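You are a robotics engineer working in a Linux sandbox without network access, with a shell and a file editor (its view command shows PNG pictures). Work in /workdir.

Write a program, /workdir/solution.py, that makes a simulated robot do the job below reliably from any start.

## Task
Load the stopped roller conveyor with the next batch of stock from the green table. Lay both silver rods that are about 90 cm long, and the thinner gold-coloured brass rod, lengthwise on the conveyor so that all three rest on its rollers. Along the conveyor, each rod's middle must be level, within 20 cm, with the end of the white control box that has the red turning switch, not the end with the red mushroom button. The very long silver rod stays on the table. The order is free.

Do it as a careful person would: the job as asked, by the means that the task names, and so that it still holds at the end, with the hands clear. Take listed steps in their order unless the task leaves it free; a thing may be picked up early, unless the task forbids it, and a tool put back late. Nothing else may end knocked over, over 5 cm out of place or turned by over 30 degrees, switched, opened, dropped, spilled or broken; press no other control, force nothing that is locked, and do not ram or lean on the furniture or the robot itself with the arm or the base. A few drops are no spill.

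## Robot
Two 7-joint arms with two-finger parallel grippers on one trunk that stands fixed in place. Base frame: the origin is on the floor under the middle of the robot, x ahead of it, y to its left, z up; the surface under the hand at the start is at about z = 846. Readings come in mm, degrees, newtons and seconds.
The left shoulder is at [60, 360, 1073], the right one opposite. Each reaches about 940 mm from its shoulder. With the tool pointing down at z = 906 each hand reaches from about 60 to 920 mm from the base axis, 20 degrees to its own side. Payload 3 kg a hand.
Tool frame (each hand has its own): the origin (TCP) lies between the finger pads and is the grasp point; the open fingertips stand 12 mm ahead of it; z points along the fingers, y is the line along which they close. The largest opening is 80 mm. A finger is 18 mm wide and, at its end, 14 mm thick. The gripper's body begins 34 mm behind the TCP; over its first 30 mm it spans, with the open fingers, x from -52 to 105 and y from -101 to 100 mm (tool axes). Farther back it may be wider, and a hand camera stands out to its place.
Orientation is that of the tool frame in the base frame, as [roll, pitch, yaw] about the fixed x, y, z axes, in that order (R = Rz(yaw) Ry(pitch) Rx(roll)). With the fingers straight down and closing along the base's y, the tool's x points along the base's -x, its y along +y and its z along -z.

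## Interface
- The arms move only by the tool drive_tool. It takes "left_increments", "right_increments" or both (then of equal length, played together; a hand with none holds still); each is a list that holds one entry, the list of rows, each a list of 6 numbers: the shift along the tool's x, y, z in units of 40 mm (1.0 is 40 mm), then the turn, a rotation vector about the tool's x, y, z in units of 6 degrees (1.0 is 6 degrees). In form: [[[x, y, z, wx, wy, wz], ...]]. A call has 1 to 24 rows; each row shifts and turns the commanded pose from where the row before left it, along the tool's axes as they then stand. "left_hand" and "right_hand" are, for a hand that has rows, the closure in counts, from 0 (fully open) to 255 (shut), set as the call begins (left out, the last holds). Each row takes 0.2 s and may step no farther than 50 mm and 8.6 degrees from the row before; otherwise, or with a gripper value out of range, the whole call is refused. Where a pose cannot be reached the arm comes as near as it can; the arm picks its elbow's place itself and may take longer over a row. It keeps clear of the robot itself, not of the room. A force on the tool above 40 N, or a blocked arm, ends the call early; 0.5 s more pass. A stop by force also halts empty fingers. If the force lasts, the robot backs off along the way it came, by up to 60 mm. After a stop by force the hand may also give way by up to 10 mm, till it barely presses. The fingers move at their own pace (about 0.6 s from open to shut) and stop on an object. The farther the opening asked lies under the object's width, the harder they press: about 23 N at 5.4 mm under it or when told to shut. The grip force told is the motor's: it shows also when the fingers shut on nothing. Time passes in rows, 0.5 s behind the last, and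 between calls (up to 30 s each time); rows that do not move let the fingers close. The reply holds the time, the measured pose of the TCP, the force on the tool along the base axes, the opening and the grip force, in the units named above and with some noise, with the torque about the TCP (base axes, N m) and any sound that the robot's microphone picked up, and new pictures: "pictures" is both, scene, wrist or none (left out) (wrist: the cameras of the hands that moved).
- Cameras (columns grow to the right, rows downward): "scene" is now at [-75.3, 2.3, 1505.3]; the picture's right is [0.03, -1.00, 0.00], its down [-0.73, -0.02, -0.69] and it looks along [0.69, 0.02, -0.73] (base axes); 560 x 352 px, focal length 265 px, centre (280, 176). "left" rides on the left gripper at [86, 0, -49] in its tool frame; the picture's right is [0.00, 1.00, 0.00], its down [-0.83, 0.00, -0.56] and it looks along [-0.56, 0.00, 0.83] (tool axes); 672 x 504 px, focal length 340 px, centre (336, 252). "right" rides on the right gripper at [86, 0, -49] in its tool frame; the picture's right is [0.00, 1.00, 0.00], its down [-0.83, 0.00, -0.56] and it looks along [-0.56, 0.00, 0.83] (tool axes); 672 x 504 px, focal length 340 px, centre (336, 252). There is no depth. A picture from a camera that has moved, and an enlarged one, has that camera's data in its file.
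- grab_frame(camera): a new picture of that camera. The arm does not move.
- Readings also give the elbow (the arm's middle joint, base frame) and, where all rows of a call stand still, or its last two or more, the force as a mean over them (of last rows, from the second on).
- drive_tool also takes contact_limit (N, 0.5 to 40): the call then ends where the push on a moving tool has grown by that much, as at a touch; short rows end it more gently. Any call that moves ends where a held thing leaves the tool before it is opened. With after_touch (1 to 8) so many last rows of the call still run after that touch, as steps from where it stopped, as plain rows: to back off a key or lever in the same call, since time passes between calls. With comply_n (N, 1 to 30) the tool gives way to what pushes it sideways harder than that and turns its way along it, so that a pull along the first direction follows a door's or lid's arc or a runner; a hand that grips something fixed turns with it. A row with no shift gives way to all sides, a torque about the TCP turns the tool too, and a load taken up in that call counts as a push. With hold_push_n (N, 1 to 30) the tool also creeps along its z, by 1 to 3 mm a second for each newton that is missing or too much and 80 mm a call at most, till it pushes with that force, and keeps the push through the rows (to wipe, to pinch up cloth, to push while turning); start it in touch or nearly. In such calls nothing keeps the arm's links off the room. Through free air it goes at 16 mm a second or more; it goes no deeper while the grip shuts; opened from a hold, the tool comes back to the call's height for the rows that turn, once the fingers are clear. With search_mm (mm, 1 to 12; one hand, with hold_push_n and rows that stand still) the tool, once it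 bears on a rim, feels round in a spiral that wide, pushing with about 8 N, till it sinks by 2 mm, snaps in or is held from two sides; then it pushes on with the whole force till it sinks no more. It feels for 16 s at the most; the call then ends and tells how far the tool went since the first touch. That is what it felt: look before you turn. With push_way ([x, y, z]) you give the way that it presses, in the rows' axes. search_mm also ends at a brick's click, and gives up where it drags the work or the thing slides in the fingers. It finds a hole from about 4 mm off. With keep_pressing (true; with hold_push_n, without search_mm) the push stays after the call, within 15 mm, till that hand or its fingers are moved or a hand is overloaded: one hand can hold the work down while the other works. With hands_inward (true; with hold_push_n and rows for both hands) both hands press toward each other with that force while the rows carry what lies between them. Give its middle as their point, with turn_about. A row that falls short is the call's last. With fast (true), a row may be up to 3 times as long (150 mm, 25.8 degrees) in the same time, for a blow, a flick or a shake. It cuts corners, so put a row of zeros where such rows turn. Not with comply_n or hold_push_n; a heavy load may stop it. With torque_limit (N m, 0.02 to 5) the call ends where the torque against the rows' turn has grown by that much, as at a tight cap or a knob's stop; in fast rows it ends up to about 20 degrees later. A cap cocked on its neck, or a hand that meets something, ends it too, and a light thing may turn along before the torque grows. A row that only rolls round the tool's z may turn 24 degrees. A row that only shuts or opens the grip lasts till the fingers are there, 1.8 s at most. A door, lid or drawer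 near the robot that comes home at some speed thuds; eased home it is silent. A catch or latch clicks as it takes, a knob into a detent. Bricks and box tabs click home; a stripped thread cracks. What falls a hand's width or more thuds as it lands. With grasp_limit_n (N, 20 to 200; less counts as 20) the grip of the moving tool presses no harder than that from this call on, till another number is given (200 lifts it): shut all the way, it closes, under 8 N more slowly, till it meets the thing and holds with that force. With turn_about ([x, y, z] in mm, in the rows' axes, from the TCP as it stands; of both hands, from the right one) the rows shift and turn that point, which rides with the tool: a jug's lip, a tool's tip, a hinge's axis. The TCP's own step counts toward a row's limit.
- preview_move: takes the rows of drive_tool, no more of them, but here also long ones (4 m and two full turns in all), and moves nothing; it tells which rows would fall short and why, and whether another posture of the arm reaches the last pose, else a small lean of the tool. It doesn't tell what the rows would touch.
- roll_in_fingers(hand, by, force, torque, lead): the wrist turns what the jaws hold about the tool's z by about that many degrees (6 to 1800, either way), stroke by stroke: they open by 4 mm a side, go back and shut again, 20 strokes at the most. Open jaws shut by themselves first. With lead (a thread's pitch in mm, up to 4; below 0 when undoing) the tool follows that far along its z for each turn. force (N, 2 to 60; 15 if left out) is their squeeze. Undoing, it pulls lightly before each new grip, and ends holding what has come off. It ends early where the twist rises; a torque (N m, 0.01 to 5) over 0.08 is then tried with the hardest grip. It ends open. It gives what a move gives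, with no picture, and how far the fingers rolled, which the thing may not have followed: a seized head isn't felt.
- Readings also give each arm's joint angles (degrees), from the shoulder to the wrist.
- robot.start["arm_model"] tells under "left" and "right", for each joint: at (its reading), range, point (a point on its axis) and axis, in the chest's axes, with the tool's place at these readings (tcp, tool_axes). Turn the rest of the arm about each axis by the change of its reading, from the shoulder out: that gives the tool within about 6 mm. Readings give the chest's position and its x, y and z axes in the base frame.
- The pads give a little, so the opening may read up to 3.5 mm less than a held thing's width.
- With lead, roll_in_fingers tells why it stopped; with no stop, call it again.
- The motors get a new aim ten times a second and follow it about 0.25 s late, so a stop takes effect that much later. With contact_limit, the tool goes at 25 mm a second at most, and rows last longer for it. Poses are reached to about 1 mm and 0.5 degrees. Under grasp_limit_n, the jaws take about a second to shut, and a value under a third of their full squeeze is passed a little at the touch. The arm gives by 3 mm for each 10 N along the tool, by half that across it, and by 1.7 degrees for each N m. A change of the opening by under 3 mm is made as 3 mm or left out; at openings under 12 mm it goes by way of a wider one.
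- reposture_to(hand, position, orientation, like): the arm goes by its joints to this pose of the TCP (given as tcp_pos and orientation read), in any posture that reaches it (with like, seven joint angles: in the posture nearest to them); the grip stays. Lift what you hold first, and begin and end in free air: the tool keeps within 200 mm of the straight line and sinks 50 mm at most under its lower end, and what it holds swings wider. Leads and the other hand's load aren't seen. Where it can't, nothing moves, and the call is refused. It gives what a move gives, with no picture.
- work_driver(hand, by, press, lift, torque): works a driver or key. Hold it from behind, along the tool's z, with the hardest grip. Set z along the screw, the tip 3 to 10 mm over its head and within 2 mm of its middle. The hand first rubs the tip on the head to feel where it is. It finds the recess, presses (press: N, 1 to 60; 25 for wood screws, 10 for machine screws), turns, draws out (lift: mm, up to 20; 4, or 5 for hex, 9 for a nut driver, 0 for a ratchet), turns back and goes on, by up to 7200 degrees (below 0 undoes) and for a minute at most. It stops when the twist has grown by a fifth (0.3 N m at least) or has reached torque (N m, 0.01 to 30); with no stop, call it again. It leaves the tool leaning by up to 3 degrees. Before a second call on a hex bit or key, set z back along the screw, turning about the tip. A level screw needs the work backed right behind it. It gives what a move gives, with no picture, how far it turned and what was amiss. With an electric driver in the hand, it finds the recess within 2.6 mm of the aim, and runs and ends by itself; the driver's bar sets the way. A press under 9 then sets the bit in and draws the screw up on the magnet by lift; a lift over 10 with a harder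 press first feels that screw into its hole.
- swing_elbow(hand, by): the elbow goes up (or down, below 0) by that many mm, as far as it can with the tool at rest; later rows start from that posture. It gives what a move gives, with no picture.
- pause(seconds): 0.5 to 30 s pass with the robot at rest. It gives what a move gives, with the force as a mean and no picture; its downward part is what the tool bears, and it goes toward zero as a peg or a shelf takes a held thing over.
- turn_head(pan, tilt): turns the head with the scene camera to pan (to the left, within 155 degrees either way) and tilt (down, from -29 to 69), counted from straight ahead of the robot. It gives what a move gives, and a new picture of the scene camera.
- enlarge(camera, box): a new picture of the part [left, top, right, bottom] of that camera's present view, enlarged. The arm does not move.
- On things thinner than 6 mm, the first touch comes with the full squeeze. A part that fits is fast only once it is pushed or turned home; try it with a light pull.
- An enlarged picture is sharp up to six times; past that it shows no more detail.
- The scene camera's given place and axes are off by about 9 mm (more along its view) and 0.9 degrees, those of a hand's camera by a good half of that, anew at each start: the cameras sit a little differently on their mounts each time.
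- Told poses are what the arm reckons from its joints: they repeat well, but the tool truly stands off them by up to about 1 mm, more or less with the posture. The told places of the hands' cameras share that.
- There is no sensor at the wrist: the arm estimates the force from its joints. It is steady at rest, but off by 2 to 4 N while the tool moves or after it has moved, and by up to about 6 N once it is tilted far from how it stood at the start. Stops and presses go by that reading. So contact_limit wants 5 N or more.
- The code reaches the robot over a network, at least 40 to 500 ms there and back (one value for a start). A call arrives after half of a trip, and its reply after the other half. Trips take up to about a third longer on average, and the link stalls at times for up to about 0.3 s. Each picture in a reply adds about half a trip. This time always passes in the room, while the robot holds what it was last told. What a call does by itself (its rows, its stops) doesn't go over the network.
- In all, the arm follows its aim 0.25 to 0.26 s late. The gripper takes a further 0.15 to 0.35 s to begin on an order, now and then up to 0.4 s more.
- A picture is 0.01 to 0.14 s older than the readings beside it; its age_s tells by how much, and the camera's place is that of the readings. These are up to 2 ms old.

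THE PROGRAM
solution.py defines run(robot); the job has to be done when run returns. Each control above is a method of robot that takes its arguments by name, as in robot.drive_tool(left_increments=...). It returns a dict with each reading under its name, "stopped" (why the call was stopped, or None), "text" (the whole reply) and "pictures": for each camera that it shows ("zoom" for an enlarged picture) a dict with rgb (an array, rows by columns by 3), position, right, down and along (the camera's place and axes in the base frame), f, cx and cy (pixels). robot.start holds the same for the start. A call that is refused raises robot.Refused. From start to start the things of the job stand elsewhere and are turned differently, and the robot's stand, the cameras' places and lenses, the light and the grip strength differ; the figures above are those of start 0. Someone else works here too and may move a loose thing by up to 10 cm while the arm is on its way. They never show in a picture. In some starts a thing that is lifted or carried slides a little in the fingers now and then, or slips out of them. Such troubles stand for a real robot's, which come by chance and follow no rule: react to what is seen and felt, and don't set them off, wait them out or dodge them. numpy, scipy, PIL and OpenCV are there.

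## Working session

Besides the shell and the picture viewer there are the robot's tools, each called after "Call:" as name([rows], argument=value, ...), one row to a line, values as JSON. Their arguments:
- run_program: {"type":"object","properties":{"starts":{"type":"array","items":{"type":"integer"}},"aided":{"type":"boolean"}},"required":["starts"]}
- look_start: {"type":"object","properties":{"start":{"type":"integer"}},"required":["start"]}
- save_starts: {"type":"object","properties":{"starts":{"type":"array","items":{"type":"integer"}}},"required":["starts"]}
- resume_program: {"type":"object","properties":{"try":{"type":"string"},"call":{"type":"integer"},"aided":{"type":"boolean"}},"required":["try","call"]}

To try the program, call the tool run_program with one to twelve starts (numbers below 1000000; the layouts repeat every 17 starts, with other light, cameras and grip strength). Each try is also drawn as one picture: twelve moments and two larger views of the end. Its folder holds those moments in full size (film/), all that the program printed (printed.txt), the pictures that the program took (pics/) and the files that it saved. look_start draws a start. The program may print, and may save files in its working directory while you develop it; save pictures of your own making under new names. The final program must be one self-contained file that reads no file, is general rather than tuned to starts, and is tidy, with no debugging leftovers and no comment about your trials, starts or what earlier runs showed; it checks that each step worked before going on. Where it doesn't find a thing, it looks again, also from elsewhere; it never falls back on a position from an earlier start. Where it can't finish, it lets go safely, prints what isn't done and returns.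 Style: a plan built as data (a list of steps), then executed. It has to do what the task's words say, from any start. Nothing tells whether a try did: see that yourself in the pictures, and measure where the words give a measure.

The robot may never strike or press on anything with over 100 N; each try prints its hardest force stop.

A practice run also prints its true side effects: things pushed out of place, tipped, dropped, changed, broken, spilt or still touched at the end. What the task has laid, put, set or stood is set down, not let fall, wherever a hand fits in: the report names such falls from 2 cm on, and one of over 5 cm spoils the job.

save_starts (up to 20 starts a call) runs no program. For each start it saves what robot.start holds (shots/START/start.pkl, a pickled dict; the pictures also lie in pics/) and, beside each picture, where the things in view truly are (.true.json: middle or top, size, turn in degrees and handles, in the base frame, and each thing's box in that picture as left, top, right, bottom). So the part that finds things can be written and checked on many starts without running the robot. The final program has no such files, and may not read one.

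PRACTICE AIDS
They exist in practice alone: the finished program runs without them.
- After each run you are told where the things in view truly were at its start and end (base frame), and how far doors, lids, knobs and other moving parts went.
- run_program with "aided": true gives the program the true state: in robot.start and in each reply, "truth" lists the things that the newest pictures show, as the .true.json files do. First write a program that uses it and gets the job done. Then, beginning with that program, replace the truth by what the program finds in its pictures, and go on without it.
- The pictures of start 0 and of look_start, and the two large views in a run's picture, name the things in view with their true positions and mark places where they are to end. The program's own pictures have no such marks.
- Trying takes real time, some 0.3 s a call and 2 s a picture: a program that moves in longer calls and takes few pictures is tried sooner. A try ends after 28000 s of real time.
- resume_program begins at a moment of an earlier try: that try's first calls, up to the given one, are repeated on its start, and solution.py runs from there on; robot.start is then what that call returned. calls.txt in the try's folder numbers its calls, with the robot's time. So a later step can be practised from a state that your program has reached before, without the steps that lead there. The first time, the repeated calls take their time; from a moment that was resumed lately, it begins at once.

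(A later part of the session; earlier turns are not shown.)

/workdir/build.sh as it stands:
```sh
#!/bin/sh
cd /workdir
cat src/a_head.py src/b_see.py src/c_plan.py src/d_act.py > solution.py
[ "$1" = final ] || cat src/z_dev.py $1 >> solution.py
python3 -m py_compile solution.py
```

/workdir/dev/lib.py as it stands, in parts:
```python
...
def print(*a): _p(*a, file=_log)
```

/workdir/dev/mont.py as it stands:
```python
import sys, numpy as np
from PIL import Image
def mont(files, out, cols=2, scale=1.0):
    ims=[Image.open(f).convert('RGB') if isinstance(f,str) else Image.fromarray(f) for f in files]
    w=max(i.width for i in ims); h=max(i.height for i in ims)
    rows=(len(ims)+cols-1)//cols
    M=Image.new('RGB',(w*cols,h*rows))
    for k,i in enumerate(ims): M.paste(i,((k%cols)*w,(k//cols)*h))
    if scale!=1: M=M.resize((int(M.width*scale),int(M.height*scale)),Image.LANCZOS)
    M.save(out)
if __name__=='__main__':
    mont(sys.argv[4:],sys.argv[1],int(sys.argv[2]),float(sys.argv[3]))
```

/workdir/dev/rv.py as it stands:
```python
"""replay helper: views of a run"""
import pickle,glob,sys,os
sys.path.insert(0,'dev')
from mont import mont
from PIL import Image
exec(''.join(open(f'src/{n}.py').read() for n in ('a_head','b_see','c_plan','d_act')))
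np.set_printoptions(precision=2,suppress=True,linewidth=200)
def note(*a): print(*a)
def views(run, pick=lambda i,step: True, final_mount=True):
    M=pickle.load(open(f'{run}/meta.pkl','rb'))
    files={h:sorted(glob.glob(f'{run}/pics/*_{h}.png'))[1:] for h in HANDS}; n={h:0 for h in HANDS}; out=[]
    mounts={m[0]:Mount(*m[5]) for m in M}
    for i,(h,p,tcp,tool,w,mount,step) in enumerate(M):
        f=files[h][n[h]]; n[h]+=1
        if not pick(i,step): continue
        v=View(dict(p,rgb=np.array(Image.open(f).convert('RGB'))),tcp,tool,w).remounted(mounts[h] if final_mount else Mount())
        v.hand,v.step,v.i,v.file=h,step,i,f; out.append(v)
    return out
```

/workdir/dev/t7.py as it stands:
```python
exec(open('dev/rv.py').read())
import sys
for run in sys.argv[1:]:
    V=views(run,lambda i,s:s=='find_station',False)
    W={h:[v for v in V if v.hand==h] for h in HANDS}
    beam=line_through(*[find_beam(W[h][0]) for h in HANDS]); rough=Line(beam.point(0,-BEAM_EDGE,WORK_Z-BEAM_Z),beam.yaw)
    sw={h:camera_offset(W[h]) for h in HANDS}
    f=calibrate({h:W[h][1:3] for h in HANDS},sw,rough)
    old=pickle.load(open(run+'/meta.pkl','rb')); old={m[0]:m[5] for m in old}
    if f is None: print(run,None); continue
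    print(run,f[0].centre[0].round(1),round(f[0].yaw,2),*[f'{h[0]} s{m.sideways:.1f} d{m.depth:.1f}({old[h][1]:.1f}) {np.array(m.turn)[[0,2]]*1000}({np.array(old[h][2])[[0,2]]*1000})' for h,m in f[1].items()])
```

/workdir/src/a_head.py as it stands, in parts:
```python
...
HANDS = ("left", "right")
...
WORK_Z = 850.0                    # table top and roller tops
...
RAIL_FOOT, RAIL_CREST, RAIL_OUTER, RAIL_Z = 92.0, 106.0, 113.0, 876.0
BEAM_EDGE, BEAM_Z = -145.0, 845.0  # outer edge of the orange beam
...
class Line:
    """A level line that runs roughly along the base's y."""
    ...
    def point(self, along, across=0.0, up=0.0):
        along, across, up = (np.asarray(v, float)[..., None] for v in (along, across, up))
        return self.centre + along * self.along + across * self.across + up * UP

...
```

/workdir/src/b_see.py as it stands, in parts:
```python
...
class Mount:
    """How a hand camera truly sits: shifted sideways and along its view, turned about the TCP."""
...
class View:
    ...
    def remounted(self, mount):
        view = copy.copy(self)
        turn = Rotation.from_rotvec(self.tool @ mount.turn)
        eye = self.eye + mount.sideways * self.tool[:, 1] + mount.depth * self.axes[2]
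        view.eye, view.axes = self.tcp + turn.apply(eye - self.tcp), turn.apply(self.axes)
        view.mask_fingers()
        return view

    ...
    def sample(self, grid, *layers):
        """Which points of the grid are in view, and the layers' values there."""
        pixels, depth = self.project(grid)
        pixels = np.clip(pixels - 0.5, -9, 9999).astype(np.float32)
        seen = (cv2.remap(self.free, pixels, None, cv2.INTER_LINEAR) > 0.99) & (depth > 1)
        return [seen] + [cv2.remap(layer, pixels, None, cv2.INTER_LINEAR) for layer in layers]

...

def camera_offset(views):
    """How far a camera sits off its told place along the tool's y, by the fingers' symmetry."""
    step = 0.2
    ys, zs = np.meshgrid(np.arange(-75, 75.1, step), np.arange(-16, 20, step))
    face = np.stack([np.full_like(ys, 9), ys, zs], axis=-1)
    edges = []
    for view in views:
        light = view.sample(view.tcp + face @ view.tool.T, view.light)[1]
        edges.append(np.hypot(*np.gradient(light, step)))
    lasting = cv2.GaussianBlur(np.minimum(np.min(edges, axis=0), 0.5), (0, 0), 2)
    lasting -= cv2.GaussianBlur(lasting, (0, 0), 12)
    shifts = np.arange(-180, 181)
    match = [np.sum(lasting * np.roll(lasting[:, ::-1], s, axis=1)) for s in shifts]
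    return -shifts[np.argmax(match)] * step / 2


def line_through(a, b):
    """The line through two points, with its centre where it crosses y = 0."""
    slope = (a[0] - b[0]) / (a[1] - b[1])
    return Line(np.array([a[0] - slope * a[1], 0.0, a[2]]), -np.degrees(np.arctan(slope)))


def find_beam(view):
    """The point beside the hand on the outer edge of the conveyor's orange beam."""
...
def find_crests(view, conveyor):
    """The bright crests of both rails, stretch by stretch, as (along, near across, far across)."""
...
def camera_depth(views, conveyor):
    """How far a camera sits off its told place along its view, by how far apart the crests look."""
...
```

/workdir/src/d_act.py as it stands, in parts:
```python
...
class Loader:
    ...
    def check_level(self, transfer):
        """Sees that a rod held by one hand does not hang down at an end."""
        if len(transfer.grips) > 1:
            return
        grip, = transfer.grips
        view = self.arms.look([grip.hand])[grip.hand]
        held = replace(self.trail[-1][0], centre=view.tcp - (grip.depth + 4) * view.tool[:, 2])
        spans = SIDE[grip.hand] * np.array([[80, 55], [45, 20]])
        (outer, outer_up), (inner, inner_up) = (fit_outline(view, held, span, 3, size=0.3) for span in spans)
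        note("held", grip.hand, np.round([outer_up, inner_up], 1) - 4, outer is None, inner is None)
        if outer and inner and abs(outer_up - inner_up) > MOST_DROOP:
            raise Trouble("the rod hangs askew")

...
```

View /workdir/pics/a.png

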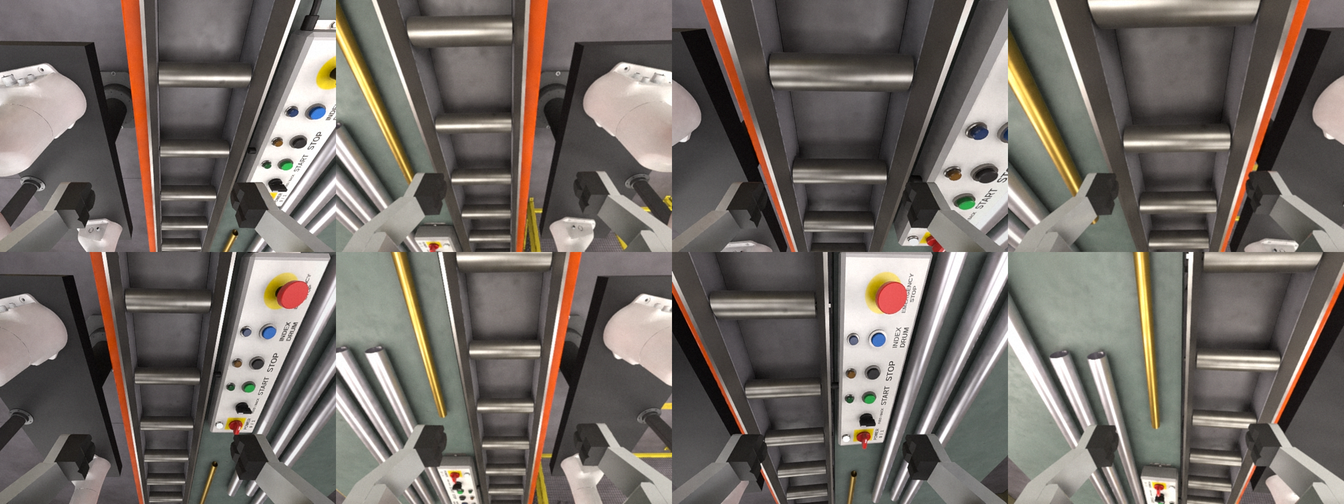

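```bash
cd /workdir && cat > dev/t9.py <<'E'
exec(open('dev/rv.py').read())
import sys
run=sys.argv[1]
V=views(run,lambda i,s:i<10,False)
W={h:[v for v in V if v.hand==h] for h in HANDS}
beam=line_through(*[find_beam(W[h][0]) for h in HANDS]); rough=Line(beam.point(0,-BEAM_EDGE,WORK_Z-BEAM_Z),beam.yaw); print(rough)
for h in HANDS:
    sw=camera_offset(W[h]); vs=[v.remounted(Mount(sw)) for v in W[h][1:3]]
    print(h,sw,camera_depth(vs,rough))
    for v in vs:
        for a,n,f in find_crests(v,rough): print('  ',round(a),n,f,round((v.eye[2] - RAIL_Z) * (1 - 2 * RAIL_CREST / (f - n)) / -v.axes[2, 2],1))
mont([v.rgb for h in HANDS for v in W[h][1:3]],'pics/a.png',2,.7)
E
python3 dev/t9.py runs/013_start122; head -4 runs/013_start122/log.txt | cut -c1-400
```

```text
Line(centre=array([422.33,   0.83, 850.  ]), yaw=np.float64(0.3294462868526846))
left 3.0 1.1555955168221583
   363 -102.25 111.25 1.6
   323 -102.75 110.75 1.6
   281 -103.5 110.0 1.6
   239 -104.0 109.5 1.6
   203 -104.25 109.0 1.3
   354 -102.5 109.75 0.5
   282 -103.5 108.75 0.5
   206 -104.75 107.75 1.0
   130 -105.5 107.0 1.0
   54 -106.25 106.0 0.5
right 17.8 -8.179870078868394
   -356 -122.25 82.25 -8.2
   -323 -122.75 82.0 -7.9
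   -281 -123.25 81.5 -7.9
   -239 -124.0 81.25 -7.3
   -202 -124.5 81.0 -7.0
   -355 -124.0 83.5 -9.3
   -281 -124.5 82.75 -9.8
   -205 -125.25 82.25 -9.3
   -129 -126.25 81.75 -8.2
   -53 -127.0 81.0 -8.2
  find_station
    t6 l [ 420.9  290.2 1010.3] e[ 0.2 -0.6  0.3] F[-0.2  2.   3.1] w80.0 r [ 424.1 -288.4 1010.2] e[0.1 0.8 0.2] F[-0.1 -0.6 -1.8] w80.0 
    t20 l [ 420.   440.4 1009.9] e[-0.6  0.1 -0.1] F[-2.3  0.8 -1.1] w80.0 r [ 421.5 -440.  1009.9] e[-0.6 -0.3 -0.1] F[-0.5 -1.8 -0.3] w80.0 
CONV Line(centre=array([425.5,   0. , 850. ]), yaw=(0.05778074497303788)) {'left': Mount(sideways=(3.1), depth=(1.2821924420616595), turn=((-0.006019641114642423), 0.0, (-0.007872166847891741))), 'right': Mount(sideways=(-5.0), depth=(-7.990540022516834), turn=((0.0010403859451548752), 0.0, (0.013749897293379373)))}
```

View /workdir/pics/a.png

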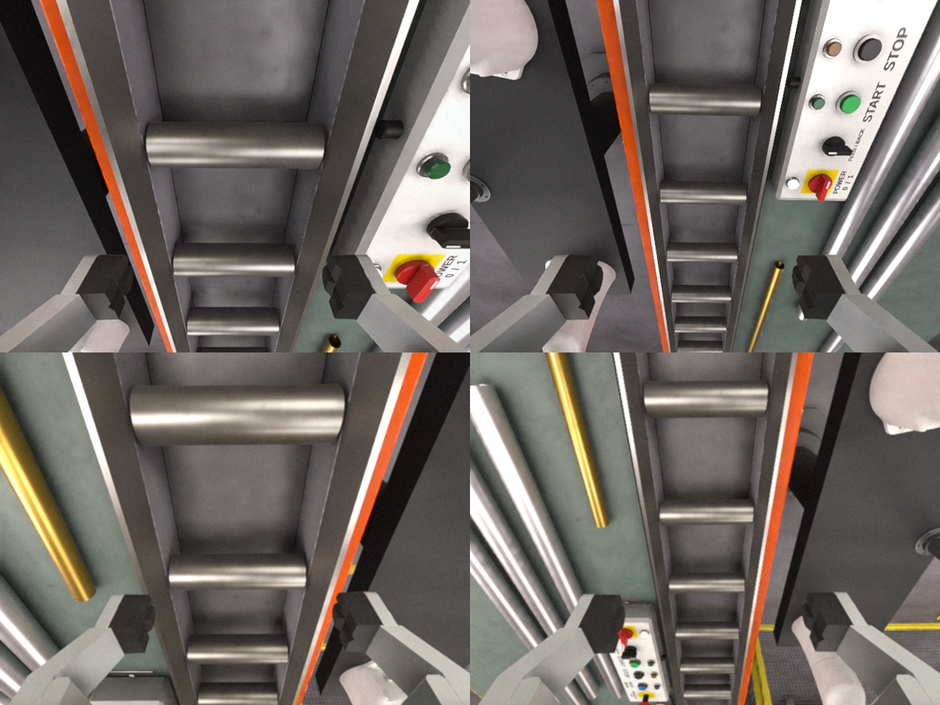

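```bash
cd /workdir && cat > dev/t10.py <<'E'
exec(open('dev/rv.py').read())
import sys
from scipy.signal import find_peaks
ims=[]
def parts(views):
    step = 0.2
    ys, zs = np.meshgrid(np.arange(-75, 75.1, step), np.arange(-16, 20, step))
    face = np.stack([np.full_like(ys, 9), ys, zs], axis=-1)
    edges = []
    for view in views:
        light = view.sample(view.tcp + face @ view.tool.T, view.light)[1]
        edges.append(np.hypot(*np.gradient(light, step)))
    lasting = cv2.GaussianBlur(np.minimum(np.min(edges, axis=0), 0.5), (0, 0), 2); raw=lasting.copy()
    lasting -= cv2.GaussianBlur(lasting, (0, 0), 12)
    shifts = np.arange(-180, 181)
    match = np.array([np.sum(lasting * np.roll(lasting[:, ::-1], s, axis=1)) for s in shifts])/np.sum(lasting**2)
    return raw,light,-shifts*step/2,match
for run in sys.argv[1:]:
    V=views(run,lambda i,s:i<10,False)
    o=[]
    for h in HANDS:
        raw,light,x,m=parts([v for v in V if v.hand==h])
        p=find_peaks(m)[0]; p=p[np.argsort(-m[p])][:3]
        o.append(' '.join(f'{x[i]:.1f}:{m[i]:.2f}' for i in p))
        if '122' in run or '121' in run:
            ims+= [np.dstack([np.clip(raw*700,0,255).astype(np.uint8)]*3), np.dstack([np.clip(np.exp(light),0,255).astype(np.uint8)]*3)]
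    print(run,' | '.join(o))
mont(ims,'pics/a.png',2,.9)
E
python3 dev/t10.py runs/011* runs/012* runs/013*
```

```text
runs/011_start101 0.8:0.69 3.3:0.18 -7.1:0.14 | 3.7:0.52 1.4:0.14 9.5:0.13
runs/012_start102 0.3:0.70 3.0:0.23 -2.6:0.17 | -1.1:0.57 -3.7:0.17 2.8:0.11
runs/012_start107 -6.4:0.36 16.7:0.19 -9.3:0.17 | 4.0:0.55 1.4:0.20 10.5:0.08
runs/012_start110 -5.3:0.26 -4.3:0.15 -2.9:0.12 | -1.7:0.61 -4.4:0.25 0.9:0.12
runs/012_start111 3.6:0.41 6.2:0.12 13.9:0.07 | -3.2:0.56 -5.7:0.23 -10.3:0.09
runs/012_start112 1.5:0.73 -2.4:0.15 4.0:0.15 | 0.8:0.56 -1.4:0.14 3.5:0.08
runs/012_start113 -0.5:0.61 2.1:0.22 -3.1:0.14 | -3.0:0.37 -5.7:0.13 -7.1:0.10
runs/012_start115 -3.2:0.54 -0.6:0.18 17.3:0.17 | -1.3:0.53 2.8:0.12 16.9:0.11
runs/012_start116 2.5:0.50 4.9:0.17 8.2:0.10 | -1.0:0.55 2.6:0.13 -3.5:0.08
runs/013_start112 1.4:0.72 4.0:0.17 -2.4:0.10 | 0.7:0.60 -1.5:0.15 6.5:0.08
runs/013_start116 2.5:0.41 5.0:0.15 8.3:0.10 | -0.9:0.47 -3.3:0.12 -5.4:0.09
runs/013_start119 0.8:0.57 3.5:0.11 -1.9:0.09 | 0.7:0.57 -1.4:0.12 4.2:0.10
runs/013_start120 -3.2:0.47 -6.0:0.17 -0.7:0.13 | 0.3:0.54 -3.6:0.19 -2.2:0.19
runs/013_start121 2.7:0.60 5.4:0.18 0.3:0.09 | -0.3:0.51 -2.5:0.09 -7.6:0.09
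runs/013_start122 3.0:0.61 5.7:0.22 -1.0:0.12 | 17.8:0.32 -5.1:0.32 -7.9:0.21
runs/013_start123 -3.8:0.34 17.0:0.17 -1.1:0.11 | -5.8:0.51 -8.4:0.18 -1.6:0.09
runs/013_start124 4.5:0.43 2.0:0.16 7.0:0.16 | 4.3:0.55 1.6:0.26 7.2:0.13
```

View /workdir/pics/a.png

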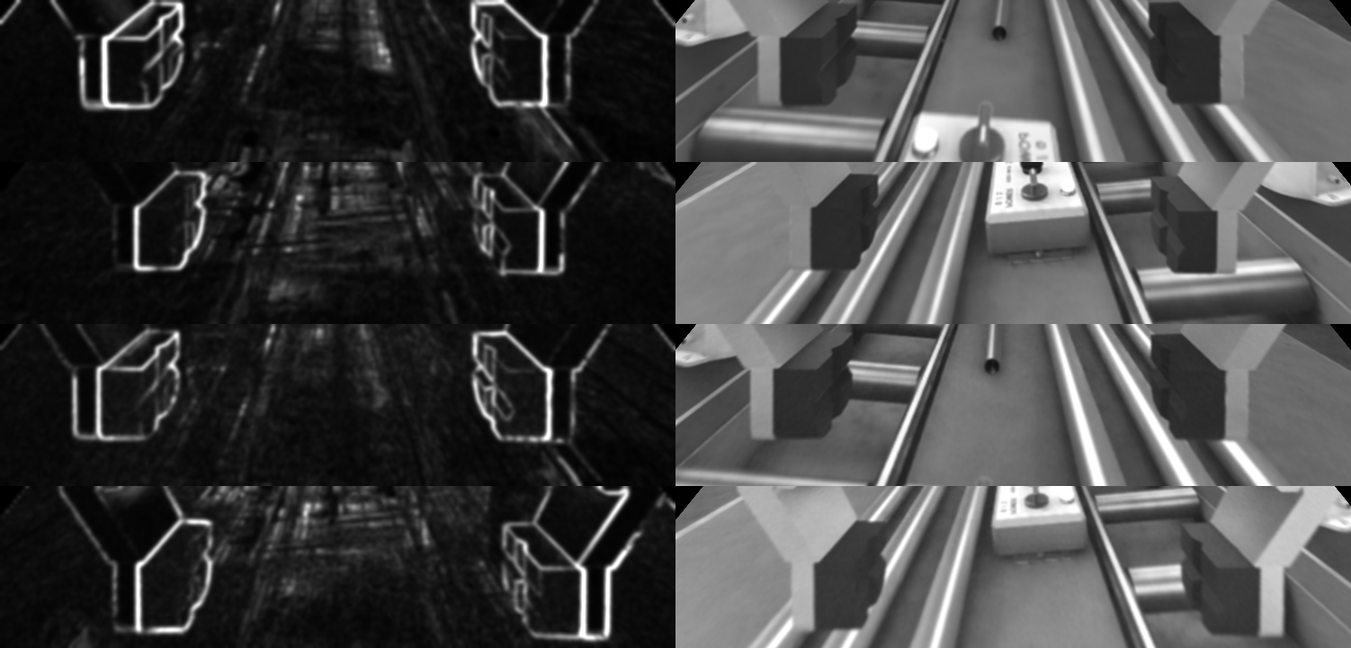

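```bash
cd /workdir && python3 - <<'E'
p='src/b_see.py'; s=open(p).read()
s=s.replace('''    shifts = np.arange(-180, 181)
    match = [np.sum(lasting * np.roll(lasting[:, ::-1], s, axis=1)) for s in shifts]
    return -shifts[np.argmax(match)] * step / 2
''','''    lasting[np.abs(ys) < 12] = 0
    half, rows, columns = ys.shape[1] // 2, int(2.5 / step), int(36 / step)
    finger = np.pad(lasting[:, :half], ((rows, rows), (columns, columns)))
    match = cv2.matchTemplate(finger, lasting[:, ::-1][:, :half].copy(), cv2.TM_CCORR)
    return (columns - np.argmax(match.max(axis=0))) * step / 2
''')
open(p,'w').write(s)
E
cat > dev/t10.py <<'E'
exec(open('dev/rv.py').read())
import sys
src=open('src/b_see.py').read(); a=src.index('def camera_offset'); b=src.index('def line_through')
exec(src[a:b].replace('camera_offset','co2').replace('return (columns - np.argmax(match.max(axis=0))) * step / 2','return (columns-np.arange(match.shape[1]))*step/2, match.max(axis=0)/np.sum(lasting**2)*2'))
from scipy.signal import find_peaks
for run in sys.argv[1:]:
    V=views(run,lambda i,s:i<10,False); o=[]
    for h in HANDS:
        x,m=co2([v for v in V if v.hand==h])
        p=find_peaks(m)[0]; p=p[np.argsort(-m[p])][:2]
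        o.append(' '.join(f'{x[i]:.1f}:{m[i]:.2f}' for i in p))
    print(run,' | '.join(o))
E
python3 dev/t10.py runs/011* runs/012* runs/013*; python3 dev/t7.py runs/013*
```

```text
runs/011_start101 0.8:0.73 3.3:0.18 | 3.7:0.59 1.4:0.19
runs/012_start102 0.3:0.72 3.0:0.23 | -1.1:0.68 -3.7:0.20
runs/012_start107 -6.4:0.52 -9.3:0.18 | 4.0:0.59 1.4:0.22
runs/012_start110 -5.3:0.49 -2.9:0.31 | -1.7:0.65 -4.4:0.23
runs/012_start111 3.6:0.46 6.2:0.22 | -3.2:0.58 -5.7:0.25
runs/012_start112 1.5:0.75 -2.4:0.15 | 0.8:0.68 -1.4:0.18
runs/012_start113 -0.5:0.63 2.1:0.23 | -3.0:0.44 -5.7:0.19
runs/012_start115 -3.2:0.58 -0.6:0.18 | -1.3:0.62 3.1:0.13
runs/012_start116 2.4:0.61 4.9:0.24 | -1.0:0.59 2.9:0.15
runs/013_start112 1.4:0.74 4.0:0.17 | 0.7:0.67 -1.5:0.18
runs/013_start116 2.4:0.52 5.0:0.23 | -0.9:0.52 -3.4:0.18
runs/013_start119 0.7:0.65 3.4:0.19 | 0.7:0.61 -1.4:0.12
runs/013_start120 -3.2:0.46 -6.0:0.20 | 0.3:0.62 -2.3:0.23
runs/013_start121 2.7:0.66 5.4:0.20 | -0.3:0.61 -2.5:0.14
runs/013_start122 3.0:0.63 5.7:0.23 | -5.1:0.49 -7.9:0.29
runs/013_start123 -3.7:0.53 -1.1:0.22 | -5.8:0.57 -8.4:0.23
runs/013_start124 4.5:0.62 2.0:0.30 | 4.3:0.63 1.6:0.30
runs/013_start112 425.2 -0.07 l s1.4 d-11.9(-11.9) [3.15 6.37]([3.15 6.37]) r s0.7 d-9.2(-9.2) [ 1.55 -3.03]([ 1.55 -3.03])
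runs/013_start116 374.4 0.07 l s2.4 d-10.6(-10.8) [-5.83  3.45]([-5.81  3.31]) r s-0.9 d0.4(0.4) [-1.35 -7.59]([-1.35 -7.38])
runs/013_start119 474.5 0.18 l s0.7 d-0.4(-0.3) [-2.27  2.27]([-2.07  2.55]) r s0.7 d-9.4(-9.4) [ 0.22 -3.14]([ 0.23 -3.07])
runs/013_start120 425.3 0.0 l s-3.2 d5.1(5.1) [ 1.5 -0.9]([ 1.5 -0.9]) r s0.3 d7.9(7.9) [-4.07 -8.24]([-4.07 -8.24])
runs/013_start121 426.3 -0.0 l s2.7 d1.9(1.9) [1.61 5.87]([1.61 5.87]) r s-0.3 d-4.6(-4.6) [-6.06 -1.9 ]([-6.06 -1.9 ])
runs/013_start122 425.2 0.1 l s3.1 d1.2(1.3) [-4.1  -8.47]([-6.02 -7.87]) r s-5.1 d-8.2(-8.0) [-1.36 14.14]([ 1.04 13.75])
runs/013_start123 425.3 -0.22 l s-3.7 d0.0(0.0) [11.6   9.48]([11.48  9.31]) r s-5.8 d3.5(3.5) [  0.56 -10.09]([  0.56 -10.18])
runs/013_start124 425.1 -0.13 l s4.5 d9.6(9.6) [ 4.77 -2.13]([ 4.77 -2.13]) r s4.3 d1.9(1.9) [-1.03 -4.99]([-1.03 -4.99])
```

```bash
cd /workdir && sed -i 's/centre=view.tcp - (grip.depth + 4) \* view.tool\[:, 2\])/centre=view.tcp + (3 - grip.depth) * view.tool[:, 2])/; s/np.round(\[outer_up, inner_up\], 1) - 4/np.round([outer_up, inner_up], 1) - 3/' src/d_act.py && grep -n "held" src/d_act.py | head -5 && ./build.sh
```

```text
201:        """Sees that a rod held by one hand does not hang down at an end."""
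206:        held = replace(self.trail[-1][0], centre=view.tcp + (3 - grip.depth) * view.tool[:, 2])
208:        (outer, outer_up), (inner, inner_up) = (fit_outline(view, held, span, 3, size=0.3) for span in spans)
209:        note("held", grip.hand, np.round([outer_up, inner_up], 1) - 3, outer is None, inner is None)
245:        """After a failed step: takes a rod that is still held back the way it came, lowers one
```

Call:
run_program(starts=[125,126,127,128,129,130,131,132,133,134,135,136])

```text
start 125: the program ran to its end; ended at 213 s after 94 calls; force stops 0; side effects: none; picture: runs/014_start125/film.png
truly, at the start (base frame, mm): short silver rod middle [730.0, 90.0, 870.0], turned 0.0 degrees; roller conveyor top [425.0, -200.0, 850.0], turned 0.0 degrees; short silver rod middle [815.0, 90.0, 870.0], turned 0.0 degrees; brass rod middle [596.0, -345.0, 862.0], turned -2.0 degrees; red power switch middle [620.0, 145.0, 911.0], turned to 90.0 degrees (shut 0.0, open 90.0); black direction switch middle [620.0, 215.0, 912.0], turned to 0.0 degrees (shut 0.0, open 60.0); green start button middle [620.0, 280.0, 906.0], slid to -0.0 (shut 0.0, open 5.0); conveyor roller middle [425.0, 59.0, 825.0], turned to 0.0 degrees (shut 0.0, open 360.0); black stop button middle [620.0, 345.0, 906.0], slid to -0.0 (shut 0.0, open 5.0); conveyor roller middle [425.0, -336.0, 825.0], turned to 0.0 degrees (shut 0.0, open 360.0); conveyor roller middle [425.0, 257.0, 825.0], turned to 0.0 degrees (shut 0.0, open 360.0); conveyor roller middle [425.0, -534.0, 825.0], turned to 0.0 degrees (shut 0.0, open 360.0); blue index button middle [620.0, 415.0, 906.0], slid to -0.0 (shut 0.0, open 5.0); conveyor roller middle [425.0, -138.0, 825.0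], turned to 0.0 degrees (shut 0.0, open 360.0)
truly, at the end (base frame, mm): short silver rod middle [479.0, 97.0, 870.0], turned 0.0 degrees; roller conveyor top [425.0, -200.0, 850.0], turned 0.0 degrees; short silver rod middle [418.0, 96.0, 870.0], turned 0.0 degrees; brass rod middle [365.0, 93.0, 862.0], turned 0.0 degrees; red emergency stop middle [620.0, 485.0, 927.0], slid to 0.0 (shut 0.0, open 8.0); blue index button middle [620.0, 415.0, 906.0], slid to -0.0 (shut 0.0, open 5.0); black stop button middle [620.0, 345.0, 906.0], slid to -0.0 (shut 0.0, open 5.0); conveyor roller middle [425.0, 455.0, 825.0], turned to 0.0 degrees (shut 0.0, open 360.0); conveyor roller middle [425.0, -534.0, 825.0], turned to 0.0 degrees (shut 0.0, open 360.0); green start button middle [620.0, 280.0, 906.0], slid to -0.0 (shut 0.0, open 5.0); conveyor roller middle [425.0, -336.0, 825.0], turned to 0.0 degrees (shut 0.0, open 360.0); rubber stamp middle [600.0, 680.0, 889.0], turned 90.0 degrees; conveyor roller middle [425.0, 652.0, 825.0], turned to 0.0 degrees (shut 0.0, open 360.0); black direction switch middle [620.0, 215.0, 912.0], turned to 0.0 degrees (shut 0.0, open 60.0); conveyor roller middle [425.0, 257.0, 825.0], turned to 0.0 degrees (shut 0.0, open 360.0)
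truly, parts that move: red power switch turns from 0 (shut) to 90 (open) degrees: 90 at the start, 90 to 90 on the way, 90 at the end; black direction switch turns from 0 (shut) to 60 (open) degrees: 0 at the start, 0 to 0 on the way, 0 at the end; green start button slides from 0 (shut) to 5 (open) mm: -0 at the start, -0 to -0 on the way, -0 at the end; conveyor roller turns from 0 (shut) to 360 (open) degrees: 0 at the start, 0 to 0.2 on the way, 0.2 at the end; black stop button slides from 0 (shut) to 5 (open) mm: -0 at the start, -0 to -0 on the way, -0 at the end; conveyor roller turns from 0 (shut) to 360 (open) degrees: 0 at the start, 0 to 0 on the way, 0 at the end; conveyor roller turns from 0 (shut) to 360 (open) degrees: 0 at the start, 0 to 0 on the way, 0 at the end; conveyor roller turns from 0 (shut) to 360 (open) degrees: 0 at the start, 0 to 0 on the way, 0 at the end
All three rods lie on the conveyor.

start 126: the program ran to its end; ended at 236 s after 95 calls; force stops 0; side effects: none; picture: runs/014_start126/film.png
truly, at the start (base frame, mm): short silver rod middle [680.0, 140.0, 870.0], turned 0.0 degrees; roller conveyor top [375.0, -150.0, 850.0], turned 0.0 degrees; short silver rod middle [765.0, 140.0, 870.0], turned 0.0 degrees; brass rod middle [543.0, -318.0, 862.0], turned 2.0 degrees; red power switch middle [570.0, 195.0, 911.0], turned to 90.0 degrees (shut 0.0, open 90.0); black direction switch middle [570.0, 265.0, 912.0], turned to 0.0 degrees (shut 0.0, open 60.0); conveyor roller middle [375.0, -286.0, 825.0], turned to 0.0 degrees (shut 0.0, open 360.0); green start button middle [570.0, 330.0, 906.0], slid to -0.0 (shut 0.0, open 5.0); conveyor roller middle [375.0, -484.0, 825.0], turned to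 0.0 degrees (shut 0.0, open 360.0); long silver rod middle [840.0, -150.0, 870.0], turned 0.0 degrees; black stop button middle [570.0, 395.0, 906.0], slid to -0.0 (shut 0.0, open 5.0); conveyor roller middle [375.0, -88.0, 825.0], turned to 0.0 degrees (shut 0.0, open 360.0); conveyor roller middle [375.0, 109.0, 825.0], turned to 0.0 degrees (shut 0.0, open 360.0); blue index button middle [570.0, 465.0, 906.0], slid to -0.0 (shut 0.0, open 5.0); conveyor roller middle [375.0, 307.0, 825.0], turned to 0.0 degrees (shut 0.0, open 360.0)
truly, at the end (base frame, mm): short silver rod middle [428.0, 140.0, 870.0], turned 0.0 degrees; roller conveyor top [375.0, -150.0, 850.0], turned 0.0 degrees; short silver rod middle [367.0, 82.0, 870.0], turned 0.0 degrees; brass rod middle [316.0, 144.0, 862.0], turned 0.0 degrees; red emergency stop middle [570.0, 535.0, 927.0], slid to 0.0 (shut 0.0, open 8.0); blue index button middle [570.0, 465.0, 906.0], slid to -0.0 (shut 0.0, open 5.0); black stop button middle [570.0, 395.0, 906.0], slid to -0.0 (shut 0.0, open 5.0); green start button middle [570.0, 330.0, 906.0], slid to -0.0 (shut 0.0, open 5.0); black direction switch middle [570.0, 265.0, 912.0], turned to 0.0 degrees (shut 0.0, open 60.0); conveyor roller middle [375.0, -484.0, 825.0], turned to 0.0 degrees (shut 0.0, open 360.0); conveyor roller middle [375.0, 505.0, 825.0], turned to 0.0 degrees (shut 0.0, open 360.0); rubber stamp middle [550.0, 730.0, 889.0], turned 90.0 degrees; conveyor roller middle [375.0, 307.0, 825.0], turned to 0.1 degrees (shut 0.0, open 360.0); red power switch middle [570.0, 195.0, 911.0], turned to 90.0 degrees (shut 0.0, open 90.0); conveyor roller middle [375.0, -286.0, 825.0], turned to 0.2 degrees (shut 0.0, open 360.0); conveyor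 roller middle [375.0, -682.0, 825.0], turned to 0.0 degrees (shut 0.0, open 360.0)
truly, parts that move: red power switch turns from 0 (shut) to 90 (open) degrees: 90 at the start, 90 to 90 on the way, 90 at the end; black direction switch turns from 0 (shut) to 60 (open) degrees: 0 at the start, 0 to 0 on the way, 0 at the end; conveyor roller turns from 0 (shut) to 360 (open) degrees: 0 at the start, 0 to 0.2 on the way, 0.2 at the end; green start button slides from 0 (shut) to 5 (open) mm: -0 at the start, -0 to -0 on the way, -0 at the end; conveyor roller turns from 0 (shut) to 360 (open) degrees: 0 at the start, 0 to 0 on the way, 0 at the end; black stop button slides from 0 (shut) to 5 (open) mm: -0 at the start, -0 to -0 on the way, -0 at the end; conveyor roller turns from 0 (shut) to 360 (open) degrees: 0 at the start, 0 to 0.2 on the way, 0.2 at the end; conveyor roller turns from 0 (shut) to 360 (open) degrees: 0 at the start, 0 to 0.3 on the way, 0.3 at the end
All three rods lie on the conveyor.

start 127: the program ran to its end; ended at 229 s after 95 calls; force stops 0; side effects: none; picture: runs/014_start127/film.png
truly, at the start (base frame, mm): short silver rod middle [730.0, 40.0, 870.0], turned 0.0 degrees; roller conveyor top [425.0, -250.0, 850.0], turned 0.0 degrees; short silver rod middle [796.0, -40.0, 870.0], turned -179.0 degrees; brass rod middle [647.0, -560.0, 862.0], turned -3.0 degrees; red power switch middle [620.0, 95.0, 911.0], turned to 90.0 degrees (shut 0.0, open 90.0); black direction switch middle [620.0, 165.0, 912.0], turned to 0.0 degrees (shut 0.0, open 60.0); conveyor roller middle [425.0, 9.0, 825.0], turned to 0.0 degrees (shut 0.0, open 360.0); green start button middle [620.0, 230.0, 906.0],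 slid to -0.0 (shut 0.0, open 5.0); conveyor roller middle [425.0, -386.0, 825.0], turned to 0.0 degrees (shut 0.0, open 360.0); conveyor roller middle [425.0, -584.0, 825.0], turned to 0.0 degrees (shut 0.0, open 360.0); conveyor roller middle [425.0, -188.0, 825.0], turned to 0.0 degrees (shut 0.0, open 360.0); black stop button middle [620.0, 295.0, 906.0], slid to -0.0 (shut 0.0, open 5.0); conveyor roller middle [425.0, 207.0, 825.0], turned to 0.0 degrees (shut 0.0, open 360.0)
truly, at the end (base frame, mm): short silver rod middle [479.0, 46.0, 870.0], turned 0.0 degrees; roller conveyor top [425.0, -250.0, 850.0], turned 0.0 degrees; short silver rod middle [417.0, 43.0, 870.0], turned 180.0 degrees; brass rod middle [365.0, 53.0, 862.0], turned 0.0 degrees; red emergency stop middle [620.0, 435.0, 927.0], slid to 0.0 (shut 0.0, open 8.0); blue index button middle [620.0, 365.0, 906.0], slid to -0.0 (shut 0.0, open 5.0); conveyor roller middle [425.0, 405.0, 825.0], turned to 0.0 degrees (shut 0.0, open 360.0); conveyor roller middle [425.0, -386.0, 825.0], turned to 0.1 degrees (shut 0.0, open 360.0); rubber stamp middle [600.0, 630.0, 889.0], turned 90.0 degrees; black stop button middle [620.0, 295.0, 906.0], slid to -0.0 (shut 0.0, open 5.0); conveyor roller middle [425.0, -584.0, 825.0], turned to 0.0 degrees (shut 0.0, open 360.0); conveyor roller middle [425.0, 602.0, 825.0], turned to 0.0 degrees (shut 0.0, open 360.0); green start button middle [620.0, 230.0, 906.0], slid to -0.0 (shut 0.0, open 5.0)
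truly, parts that move: red power switch turns from 0 (shut) to 90 (open) degrees: 90 at the start, 90 to 90 on the way, 90 at the end; black direction switch turns from 0 (shut) to 60 (open) degrees: 0 at the start, 0 to 0 on the way, 0 at the end; conveyor roller turns from 0 (shut) to 360 (open) degrees: 0 at the start, 0 to 0.1 on the way, 0.1 at the end; green start button slides from 0 (shut) to 5 (open) mm: -0 at the start, -0 to -0 on the way, -0 at the end; conveyor roller turns from 0 (shut) to 360 (open) degrees: 0 at the start, 0 to 0.1 on the way, 0.1 at the end; conveyor roller turns from 0 (shut) to 360 (open) degrees: 0 at the start, 0 to 0 on the way, 0 at the end; conveyor roller turns from 0 (shut) to 360 (open) degrees: 0 at the start, 0 to 0 on the way, 0 at the end; black stop button slides from 0 (shut) to 5 (open) mm: -0 at the start, -0 to -0 on the way, -0 at the end
All three rods lie on the conveyor.

start 128: the program ran to its end; ended at 220 s after 96 calls; force stops 0; side effects: none; picture: runs/014_start128/film.png
truly, at the start (base frame, mm): short silver rod middle [750.0, 158.0, 870.0], turned 179.0 degrees; roller conveyor top [425.0, -150.0, 850.0], turned 0.0 degrees; short silver rod middle [815.0, 140.0, 870.0], turned 0.0 degrees; brass rod middle [653.0, -389.0, 862.0], turned 178.0 degrees; red power switch middle [620.0, 195.0, 911.0], turned to 90.0 degrees (shut 0.0, open 90.0); black direction switch middle [620.0, 265.0, 912.0], turned to 0.0 degrees (shut 0.0, open 60.0); green start button middle [620.0, 330.0, 906.0], slid to -0.0 (shut 0.0, open 5.0); black stop button middle [620.0, 395.0, 906.0], slid to -0.0 (shut 0.0, open 5.0); conveyor roller middle [425.0, -286.0, 825.0], turned to 0.0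 degrees (shut 0.0, open 360.0); blue index button middle [620.0, 465.0, 906.0], slid to -0.0 (shut 0.0, open 5.0); conveyor roller middle [425.0, -484.0, 825.0], turned to 0.0 degrees (shut 0.0, open 360.0); conveyor roller middle [425.0, 307.0, 825.0], turned to 0.0 degrees (shut 0.0, open 360.0); conveyor roller middle [425.0, 109.0, 825.0], turned to 0.0 degrees (shut 0.0, open 360.0); red emergency stop middle [620.0, 535.0, 927.0], slid to 0.0 (shut 0.0, open 8.0); conveyor roller middle [425.0, -88.0, 825.0], turned to 0.0 degrees (shut 0.0, open 360.0); long silver rod middle [890.0, -150.0, 870.0], turned 0.0 degrees
truly, at the end (base frame, mm): short silver rod middle [477.0, 142.0, 870.0], turned -180.0 degrees; roller conveyor top [425.0, -150.0, 850.0], turned 0.0 degrees; short silver rod middle [416.0, 138.0, 870.0], turned 0.0 degrees; brass rod middle [365.0, 139.0, 862.0], turned -180.0 degrees; red emergency stop middle [620.0, 535.0, 927.0], slid to 0.0 (shut 0.0, open 8.0); blue index button middle [620.0, 465.0, 906.0], slid to -0.0 (shut 0.0, open 5.0); black stop button middle [620.0, 395.0, 906.0], slid to -0.0 (shut 0.0, open 5.0); green start button middle [620.0, 330.0, 906.0], slid to -0.0 (shut 0.0, open 5.0); conveyor roller middle [425.0, -484.0, 825.0], turned to 0.0 degrees (shut 0.0, open 360.0); conveyor roller middle [425.0, 505.0, 825.0], turned to 0.0 degrees (shut 0.0, open 360.0); black direction switch middle [620.0, 265.0, 912.0], turned to 0.0 degrees (shut 0.0, open 60.0); conveyor roller middle [425.0, 307.0, 825.0], turned to 0.0 degrees (shut 0.0, open 360.0); conveyor roller middle [425.0, -286.0, 825.0], turned to 0.1 degrees (shut 0.0, open 360.0); conveyor roller middle [425.0, -682.0, 825.0], turned to 0.0 degrees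 (shut 0.0, open 360.0); conveyor roller middle [425.0, 702.0, 825.0], turned to 0.0 degrees (shut 0.0, open 360.0); red power switch middle [620.0, 195.0, 911.0], turned to 90.0 degrees (shut 0.0, open 90.0)
truly, parts that move: red power switch turns from 0 (shut) to 90 (open) degrees: 90 at the start, 90 to 90 on the way, 90 at the end; black direction switch turns from 0 (shut) to 60 (open) degrees: 0 at the start, 0 to 0 on the way, 0 at the end; green start button slides from 0 (shut) to 5 (open) mm: -0 at the start, -0 to -0 on the way, -0 at the end; black stop button slides from 0 (shut) to 5 (open) mm: -0 at the start, -0 to -0 on the way, -0 at the end; conveyor roller turns from 0 (shut) to 360 (open) degrees: 0 at the start, 0 to 0.1 on the way, 0.1 at the end; blue index button slides from 0 (shut) to 5 (open) mm: -0 at the start, -0 to -0 on the way, -0 at the end; conveyor roller turns from 0 (shut) to 360 (open) degrees: 0 at the start, 0 to 0 on the way, 0 at the end; conveyor roller turns from 0 (shut) to 360 (open) degrees: 0 at the start, 0 to 0 on the way, 0 at the end
All three rods lie on the conveyor.

start 129: the program ran to its end; ended at 213 s after 95 calls; force stops 0; side effects: none; picture: runs/014_start129/film.png
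truly, at the start (base frame, mm): short silver rod middle [730.0, 140.0, 870.0], turned 0.0 degrees; roller conveyor top [425.0, -150.0, 850.0], turned 0.0 degrees; short silver rod middle [815.0, 140.0, 870.0], turned 0.0 degrees; brass rod middle [570.0, -426.0, 862.0], turned 3.0 degrees; red power switch middle [620.0, 195.0, 911.0], turned to 90.0 degrees (shut 0.0, open 90.0); black direction switch middle [620.0, 265.0, 912.0], turned to 0.0 degrees (shut 0.0, open 60.0); green start button middle [620.0, 330.0, 906.0], slid to -0.0 (shut 0.0, open 5.0); black stop button middle [620.0, 395.0, 906.0], slid to -0.0 (shut 0.0, open 5.0); conveyor roller middle [425.0, 109.0, 825.0], turned to 0.0 degrees (shut 0.0, open 360.0); conveyor roller middle [425.0, -286.0, 825.0], turned to 0.0 degrees (shut 0.0, open 360.0); blue index button middle [620.0, 465.0, 906.0], slid to -0.0 (shut 0.0, open 5.0); conveyor roller middle [425.0, 307.0, 825.0], turned to 0.0 degrees (shut 0.0, open 360.0); conveyor roller middle [425.0, -88.0, 825.0], turned to 0.0 degrees (shut 0.0, open 360.0); conveyor roller middle [425.0, -484.0, 825.0], turned to 0.0 degrees (shut 0.0, open 360.0); red emergency stop middle [620.0, 535.0, 927.0], slid to 0.0 (shut 0.0, open 8.0)
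truly, at the end (base frame, mm): short silver rod middle [477.0, 145.0, 870.0], turned 0.0 degrees; roller conveyor top [425.0, -150.0, 850.0], turned 0.0 degrees; short silver rod middle [418.0, 54.0, 870.0], turned 0.0 degrees; brass rod middle [364.0, 147.0, 862.0], turned 0.0 degrees; red emergency stop middle [620.0, 535.0, 927.0], slid to 0.0 (shut 0.0, open 8.0); blue index button middle [620.0, 465.0, 906.0], slid to -0.0 (shut 0.0, open 5.0); black stop button middle [620.0, 395.0, 906.0], slid to -0.0 (shut 0.0, open 5.0); green start button middle [620.0, 330.0, 906.0], slid to -0.0 (shut 0.0, open 5.0); conveyor roller middle [425.0, 505.0, 825.0], turned to 0.0 degrees (shut 0.0, open 360.0); conveyor roller middle [425.0, -484.0, 825.0], turned to 0.0 degrees (shut 0.0, open 360.0); black direction switch middle [620.0, 265.0, 912.0], turned to 0.0 degrees (shut 0.0, open 60.0); conveyor roller middle [425.0, 307.0, 825.0], turned to -0.0 degrees (shut 0.0, open 360.0); conveyor roller middle [425.0, -286.0, 825.0], turned to 0.0 degrees (shut 0.0, open 360.0); conveyor roller middle [425.0, -682.0, 825.0], turned to 0.0 degrees (shut 0.0, open 360.0); rubber stamp middle [600.0, 730.0, 889.0], turned 90.0 degrees; conveyor roller middle [425.0, 702.0, 825.0], turned to 0.0 degrees (shut 0.0, open 360.0)
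truly, parts that move: red power switch turns from 0 (shut) to 90 (open) degrees: 90 at the start, 90 to 90 on the way, 90 at the end; black direction switch turns from 0 (shut) to 60 (open) degrees: 0 at the start, 0 to 0 on the way, 0 at the end; green start button slides from 0 (shut) to 5 (open) mm: -0 at the start, -0 to -0 on the way, -0 at the end; black stop button slides from 0 (shut) to 5 (open) mm: -0 at the start, -0 to -0 on the way, -0 at the end; conveyor roller turns from 0 (shut) to 360 (open) degrees: 0 at the start, 0 to 0 on the way, 0 at the end; conveyor roller turns from 0 (shut) to 360 (open) degrees: 0 at the start, 0 to 0 on the way, 0 at the end; blue index button slides from 0 (shut) to 5 (open) mm: -0 at the start, -0 to -0 on the way, -0 at the end; conveyor roller turns from 0 (shut) to 360 (open) degrees: 0 at the start, 0 to 0 on the way, -0 at the end
All three rods lie on the conveyor.

start 130: the program ran to its end; ended at 207 s after 95 calls; force stops 0; side effects: none; picture: runs/014_start130/film.png
truly, at the start (base frame, mm): short silver rod middle [680.0, 90.0, 870.0], turned 0.0 degrees; roller conveyor top [375.0, -200.0, 850.0], turned 0.0 degrees; short silver rod middle [765.0, 90.0, 870.0], turned 0.0 degrees; brass rod middle [532.0, -385.0, 862.0], turned -4.0 degrees; red power switch middle [570.0, 145.0, 911.0], turned to 90.0 degrees (shut 0.0, open 90.0); black direction switch middle [570.0, 215.0, 912.0], turned to 0.0 degrees (shut 0.0, open 60.0); green start button middle [570.0, 280.0, 906.0], slid to -0.0 (shut 0.0, open 5.0); black stop button middle [570.0, 345.0, 906.0], slid to -0.0 (shut 0.0, open 5.0); conveyor roller middle [375.0, 59.0, 825.0], turned to 0.0 degrees (shut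 0.0, open 360.0); conveyor roller middle [375.0, 257.0, 825.0], turned to 0.0 degrees (shut 0.0, open 360.0); blue index button middle [570.0, 415.0, 906.0], slid to -0.0 (shut 0.0, open 5.0); conveyor roller middle [375.0, -138.0, 825.0], turned to 0.0 degrees (shut 0.0, open 360.0); conveyor roller middle [375.0, -336.0, 825.0], turned to 0.0 degrees (shut 0.0, open 360.0); red emergency stop middle [570.0, 485.0, 927.0], slid to 0.0 (shut 0.0, open 8.0); long silver rod middle [840.0, -200.0, 870.0], turned 0.0 degrees; conveyor roller middle [375.0, -534.0, 825.0], turned to 0.0 degrees (shut 0.0, open 360.0)
truly, at the end (base frame, mm): short silver rod middle [430.0, 95.0, 870.0], turned 0.0 degrees; roller conveyor top [375.0, -200.0, 850.0], turned 0.0 degrees; short silver rod middle [368.0, 35.0, 870.0], turned 0.0 degrees; brass rod middle [316.0, 91.0, 862.0], turned 0.0 degrees; red emergency stop middle [570.0, 485.0, 927.0], slid to 0.0 (shut 0.0, open 8.0); blue index button middle [570.0, 415.0, 906.0], slid to -0.0 (shut 0.0, open 5.0); black stop button middle [570.0, 345.0, 906.0], slid to -0.0 (shut 0.0, open 5.0); green start button middle [570.0, 280.0, 906.0], slid to -0.0 (shut 0.0, open 5.0); conveyor roller middle [375.0, 455.0, 825.0], turned to -0.0 degrees (shut 0.0, open 360.0); conveyor roller middle [375.0, -534.0, 825.0], turned to 0.0 degrees (shut 0.0, open 360.0); rubber stamp middle [550.0, 680.0, 889.0], turned 90.0 degrees; conveyor roller middle [375.0, -336.0, 825.0], turned to -0.0 degrees (shut 0.0, open 360.0); black direction switch middle [570.0, 215.0, 912.0], turned to 0.0 degrees (shut 0.0, open 60.0); conveyor roller middle [375.0, 652.0, 825.0], turned to 0.0 degrees (shut 0.0, open 360.0); conveyor roller middle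 [375.0, 257.0, 825.0], turned to 0.0 degrees (shut 0.0, open 360.0)
truly, parts that move: red power switch turns from 0 (shut) to 90 (open) degrees: 90 at the start, 90 to 90 on the way, 90 at the end; black direction switch turns from 0 (shut) to 60 (open) degrees: 0 at the start, 0 to 0 on the way, 0 at the end; green start button slides from 0 (shut) to 5 (open) mm: -0 at the start, -0 to -0 on the way, -0 at the end; black stop button slides from 0 (shut) to 5 (open) mm: -0 at the start, -0 to -0 on the way, -0 at the end; conveyor roller turns from 0 (shut) to 360 (open) degrees: 0 at the start, 0 to 0.2 on the way, 0.2 at the end; conveyor roller turns from 0 (shut) to 360 (open) degrees: 0 at the start, 0 to 0.1 on the way, 0 at the end; blue index button slides from 0 (shut) to 5 (open) mm: -0 at the start, -0 to -0 on the way, -0 at the end; conveyor roller turns from 0 (shut) to 360 (open) degrees: 0 at the start, 0 to 0.1 on the way, 0.1 at the end
All three rods lie on the conveyor.

start 131: the program ran to its end; ended at 241 s after 96 calls; force stops 0; side effects: none; picture: runs/014_start131/film.png
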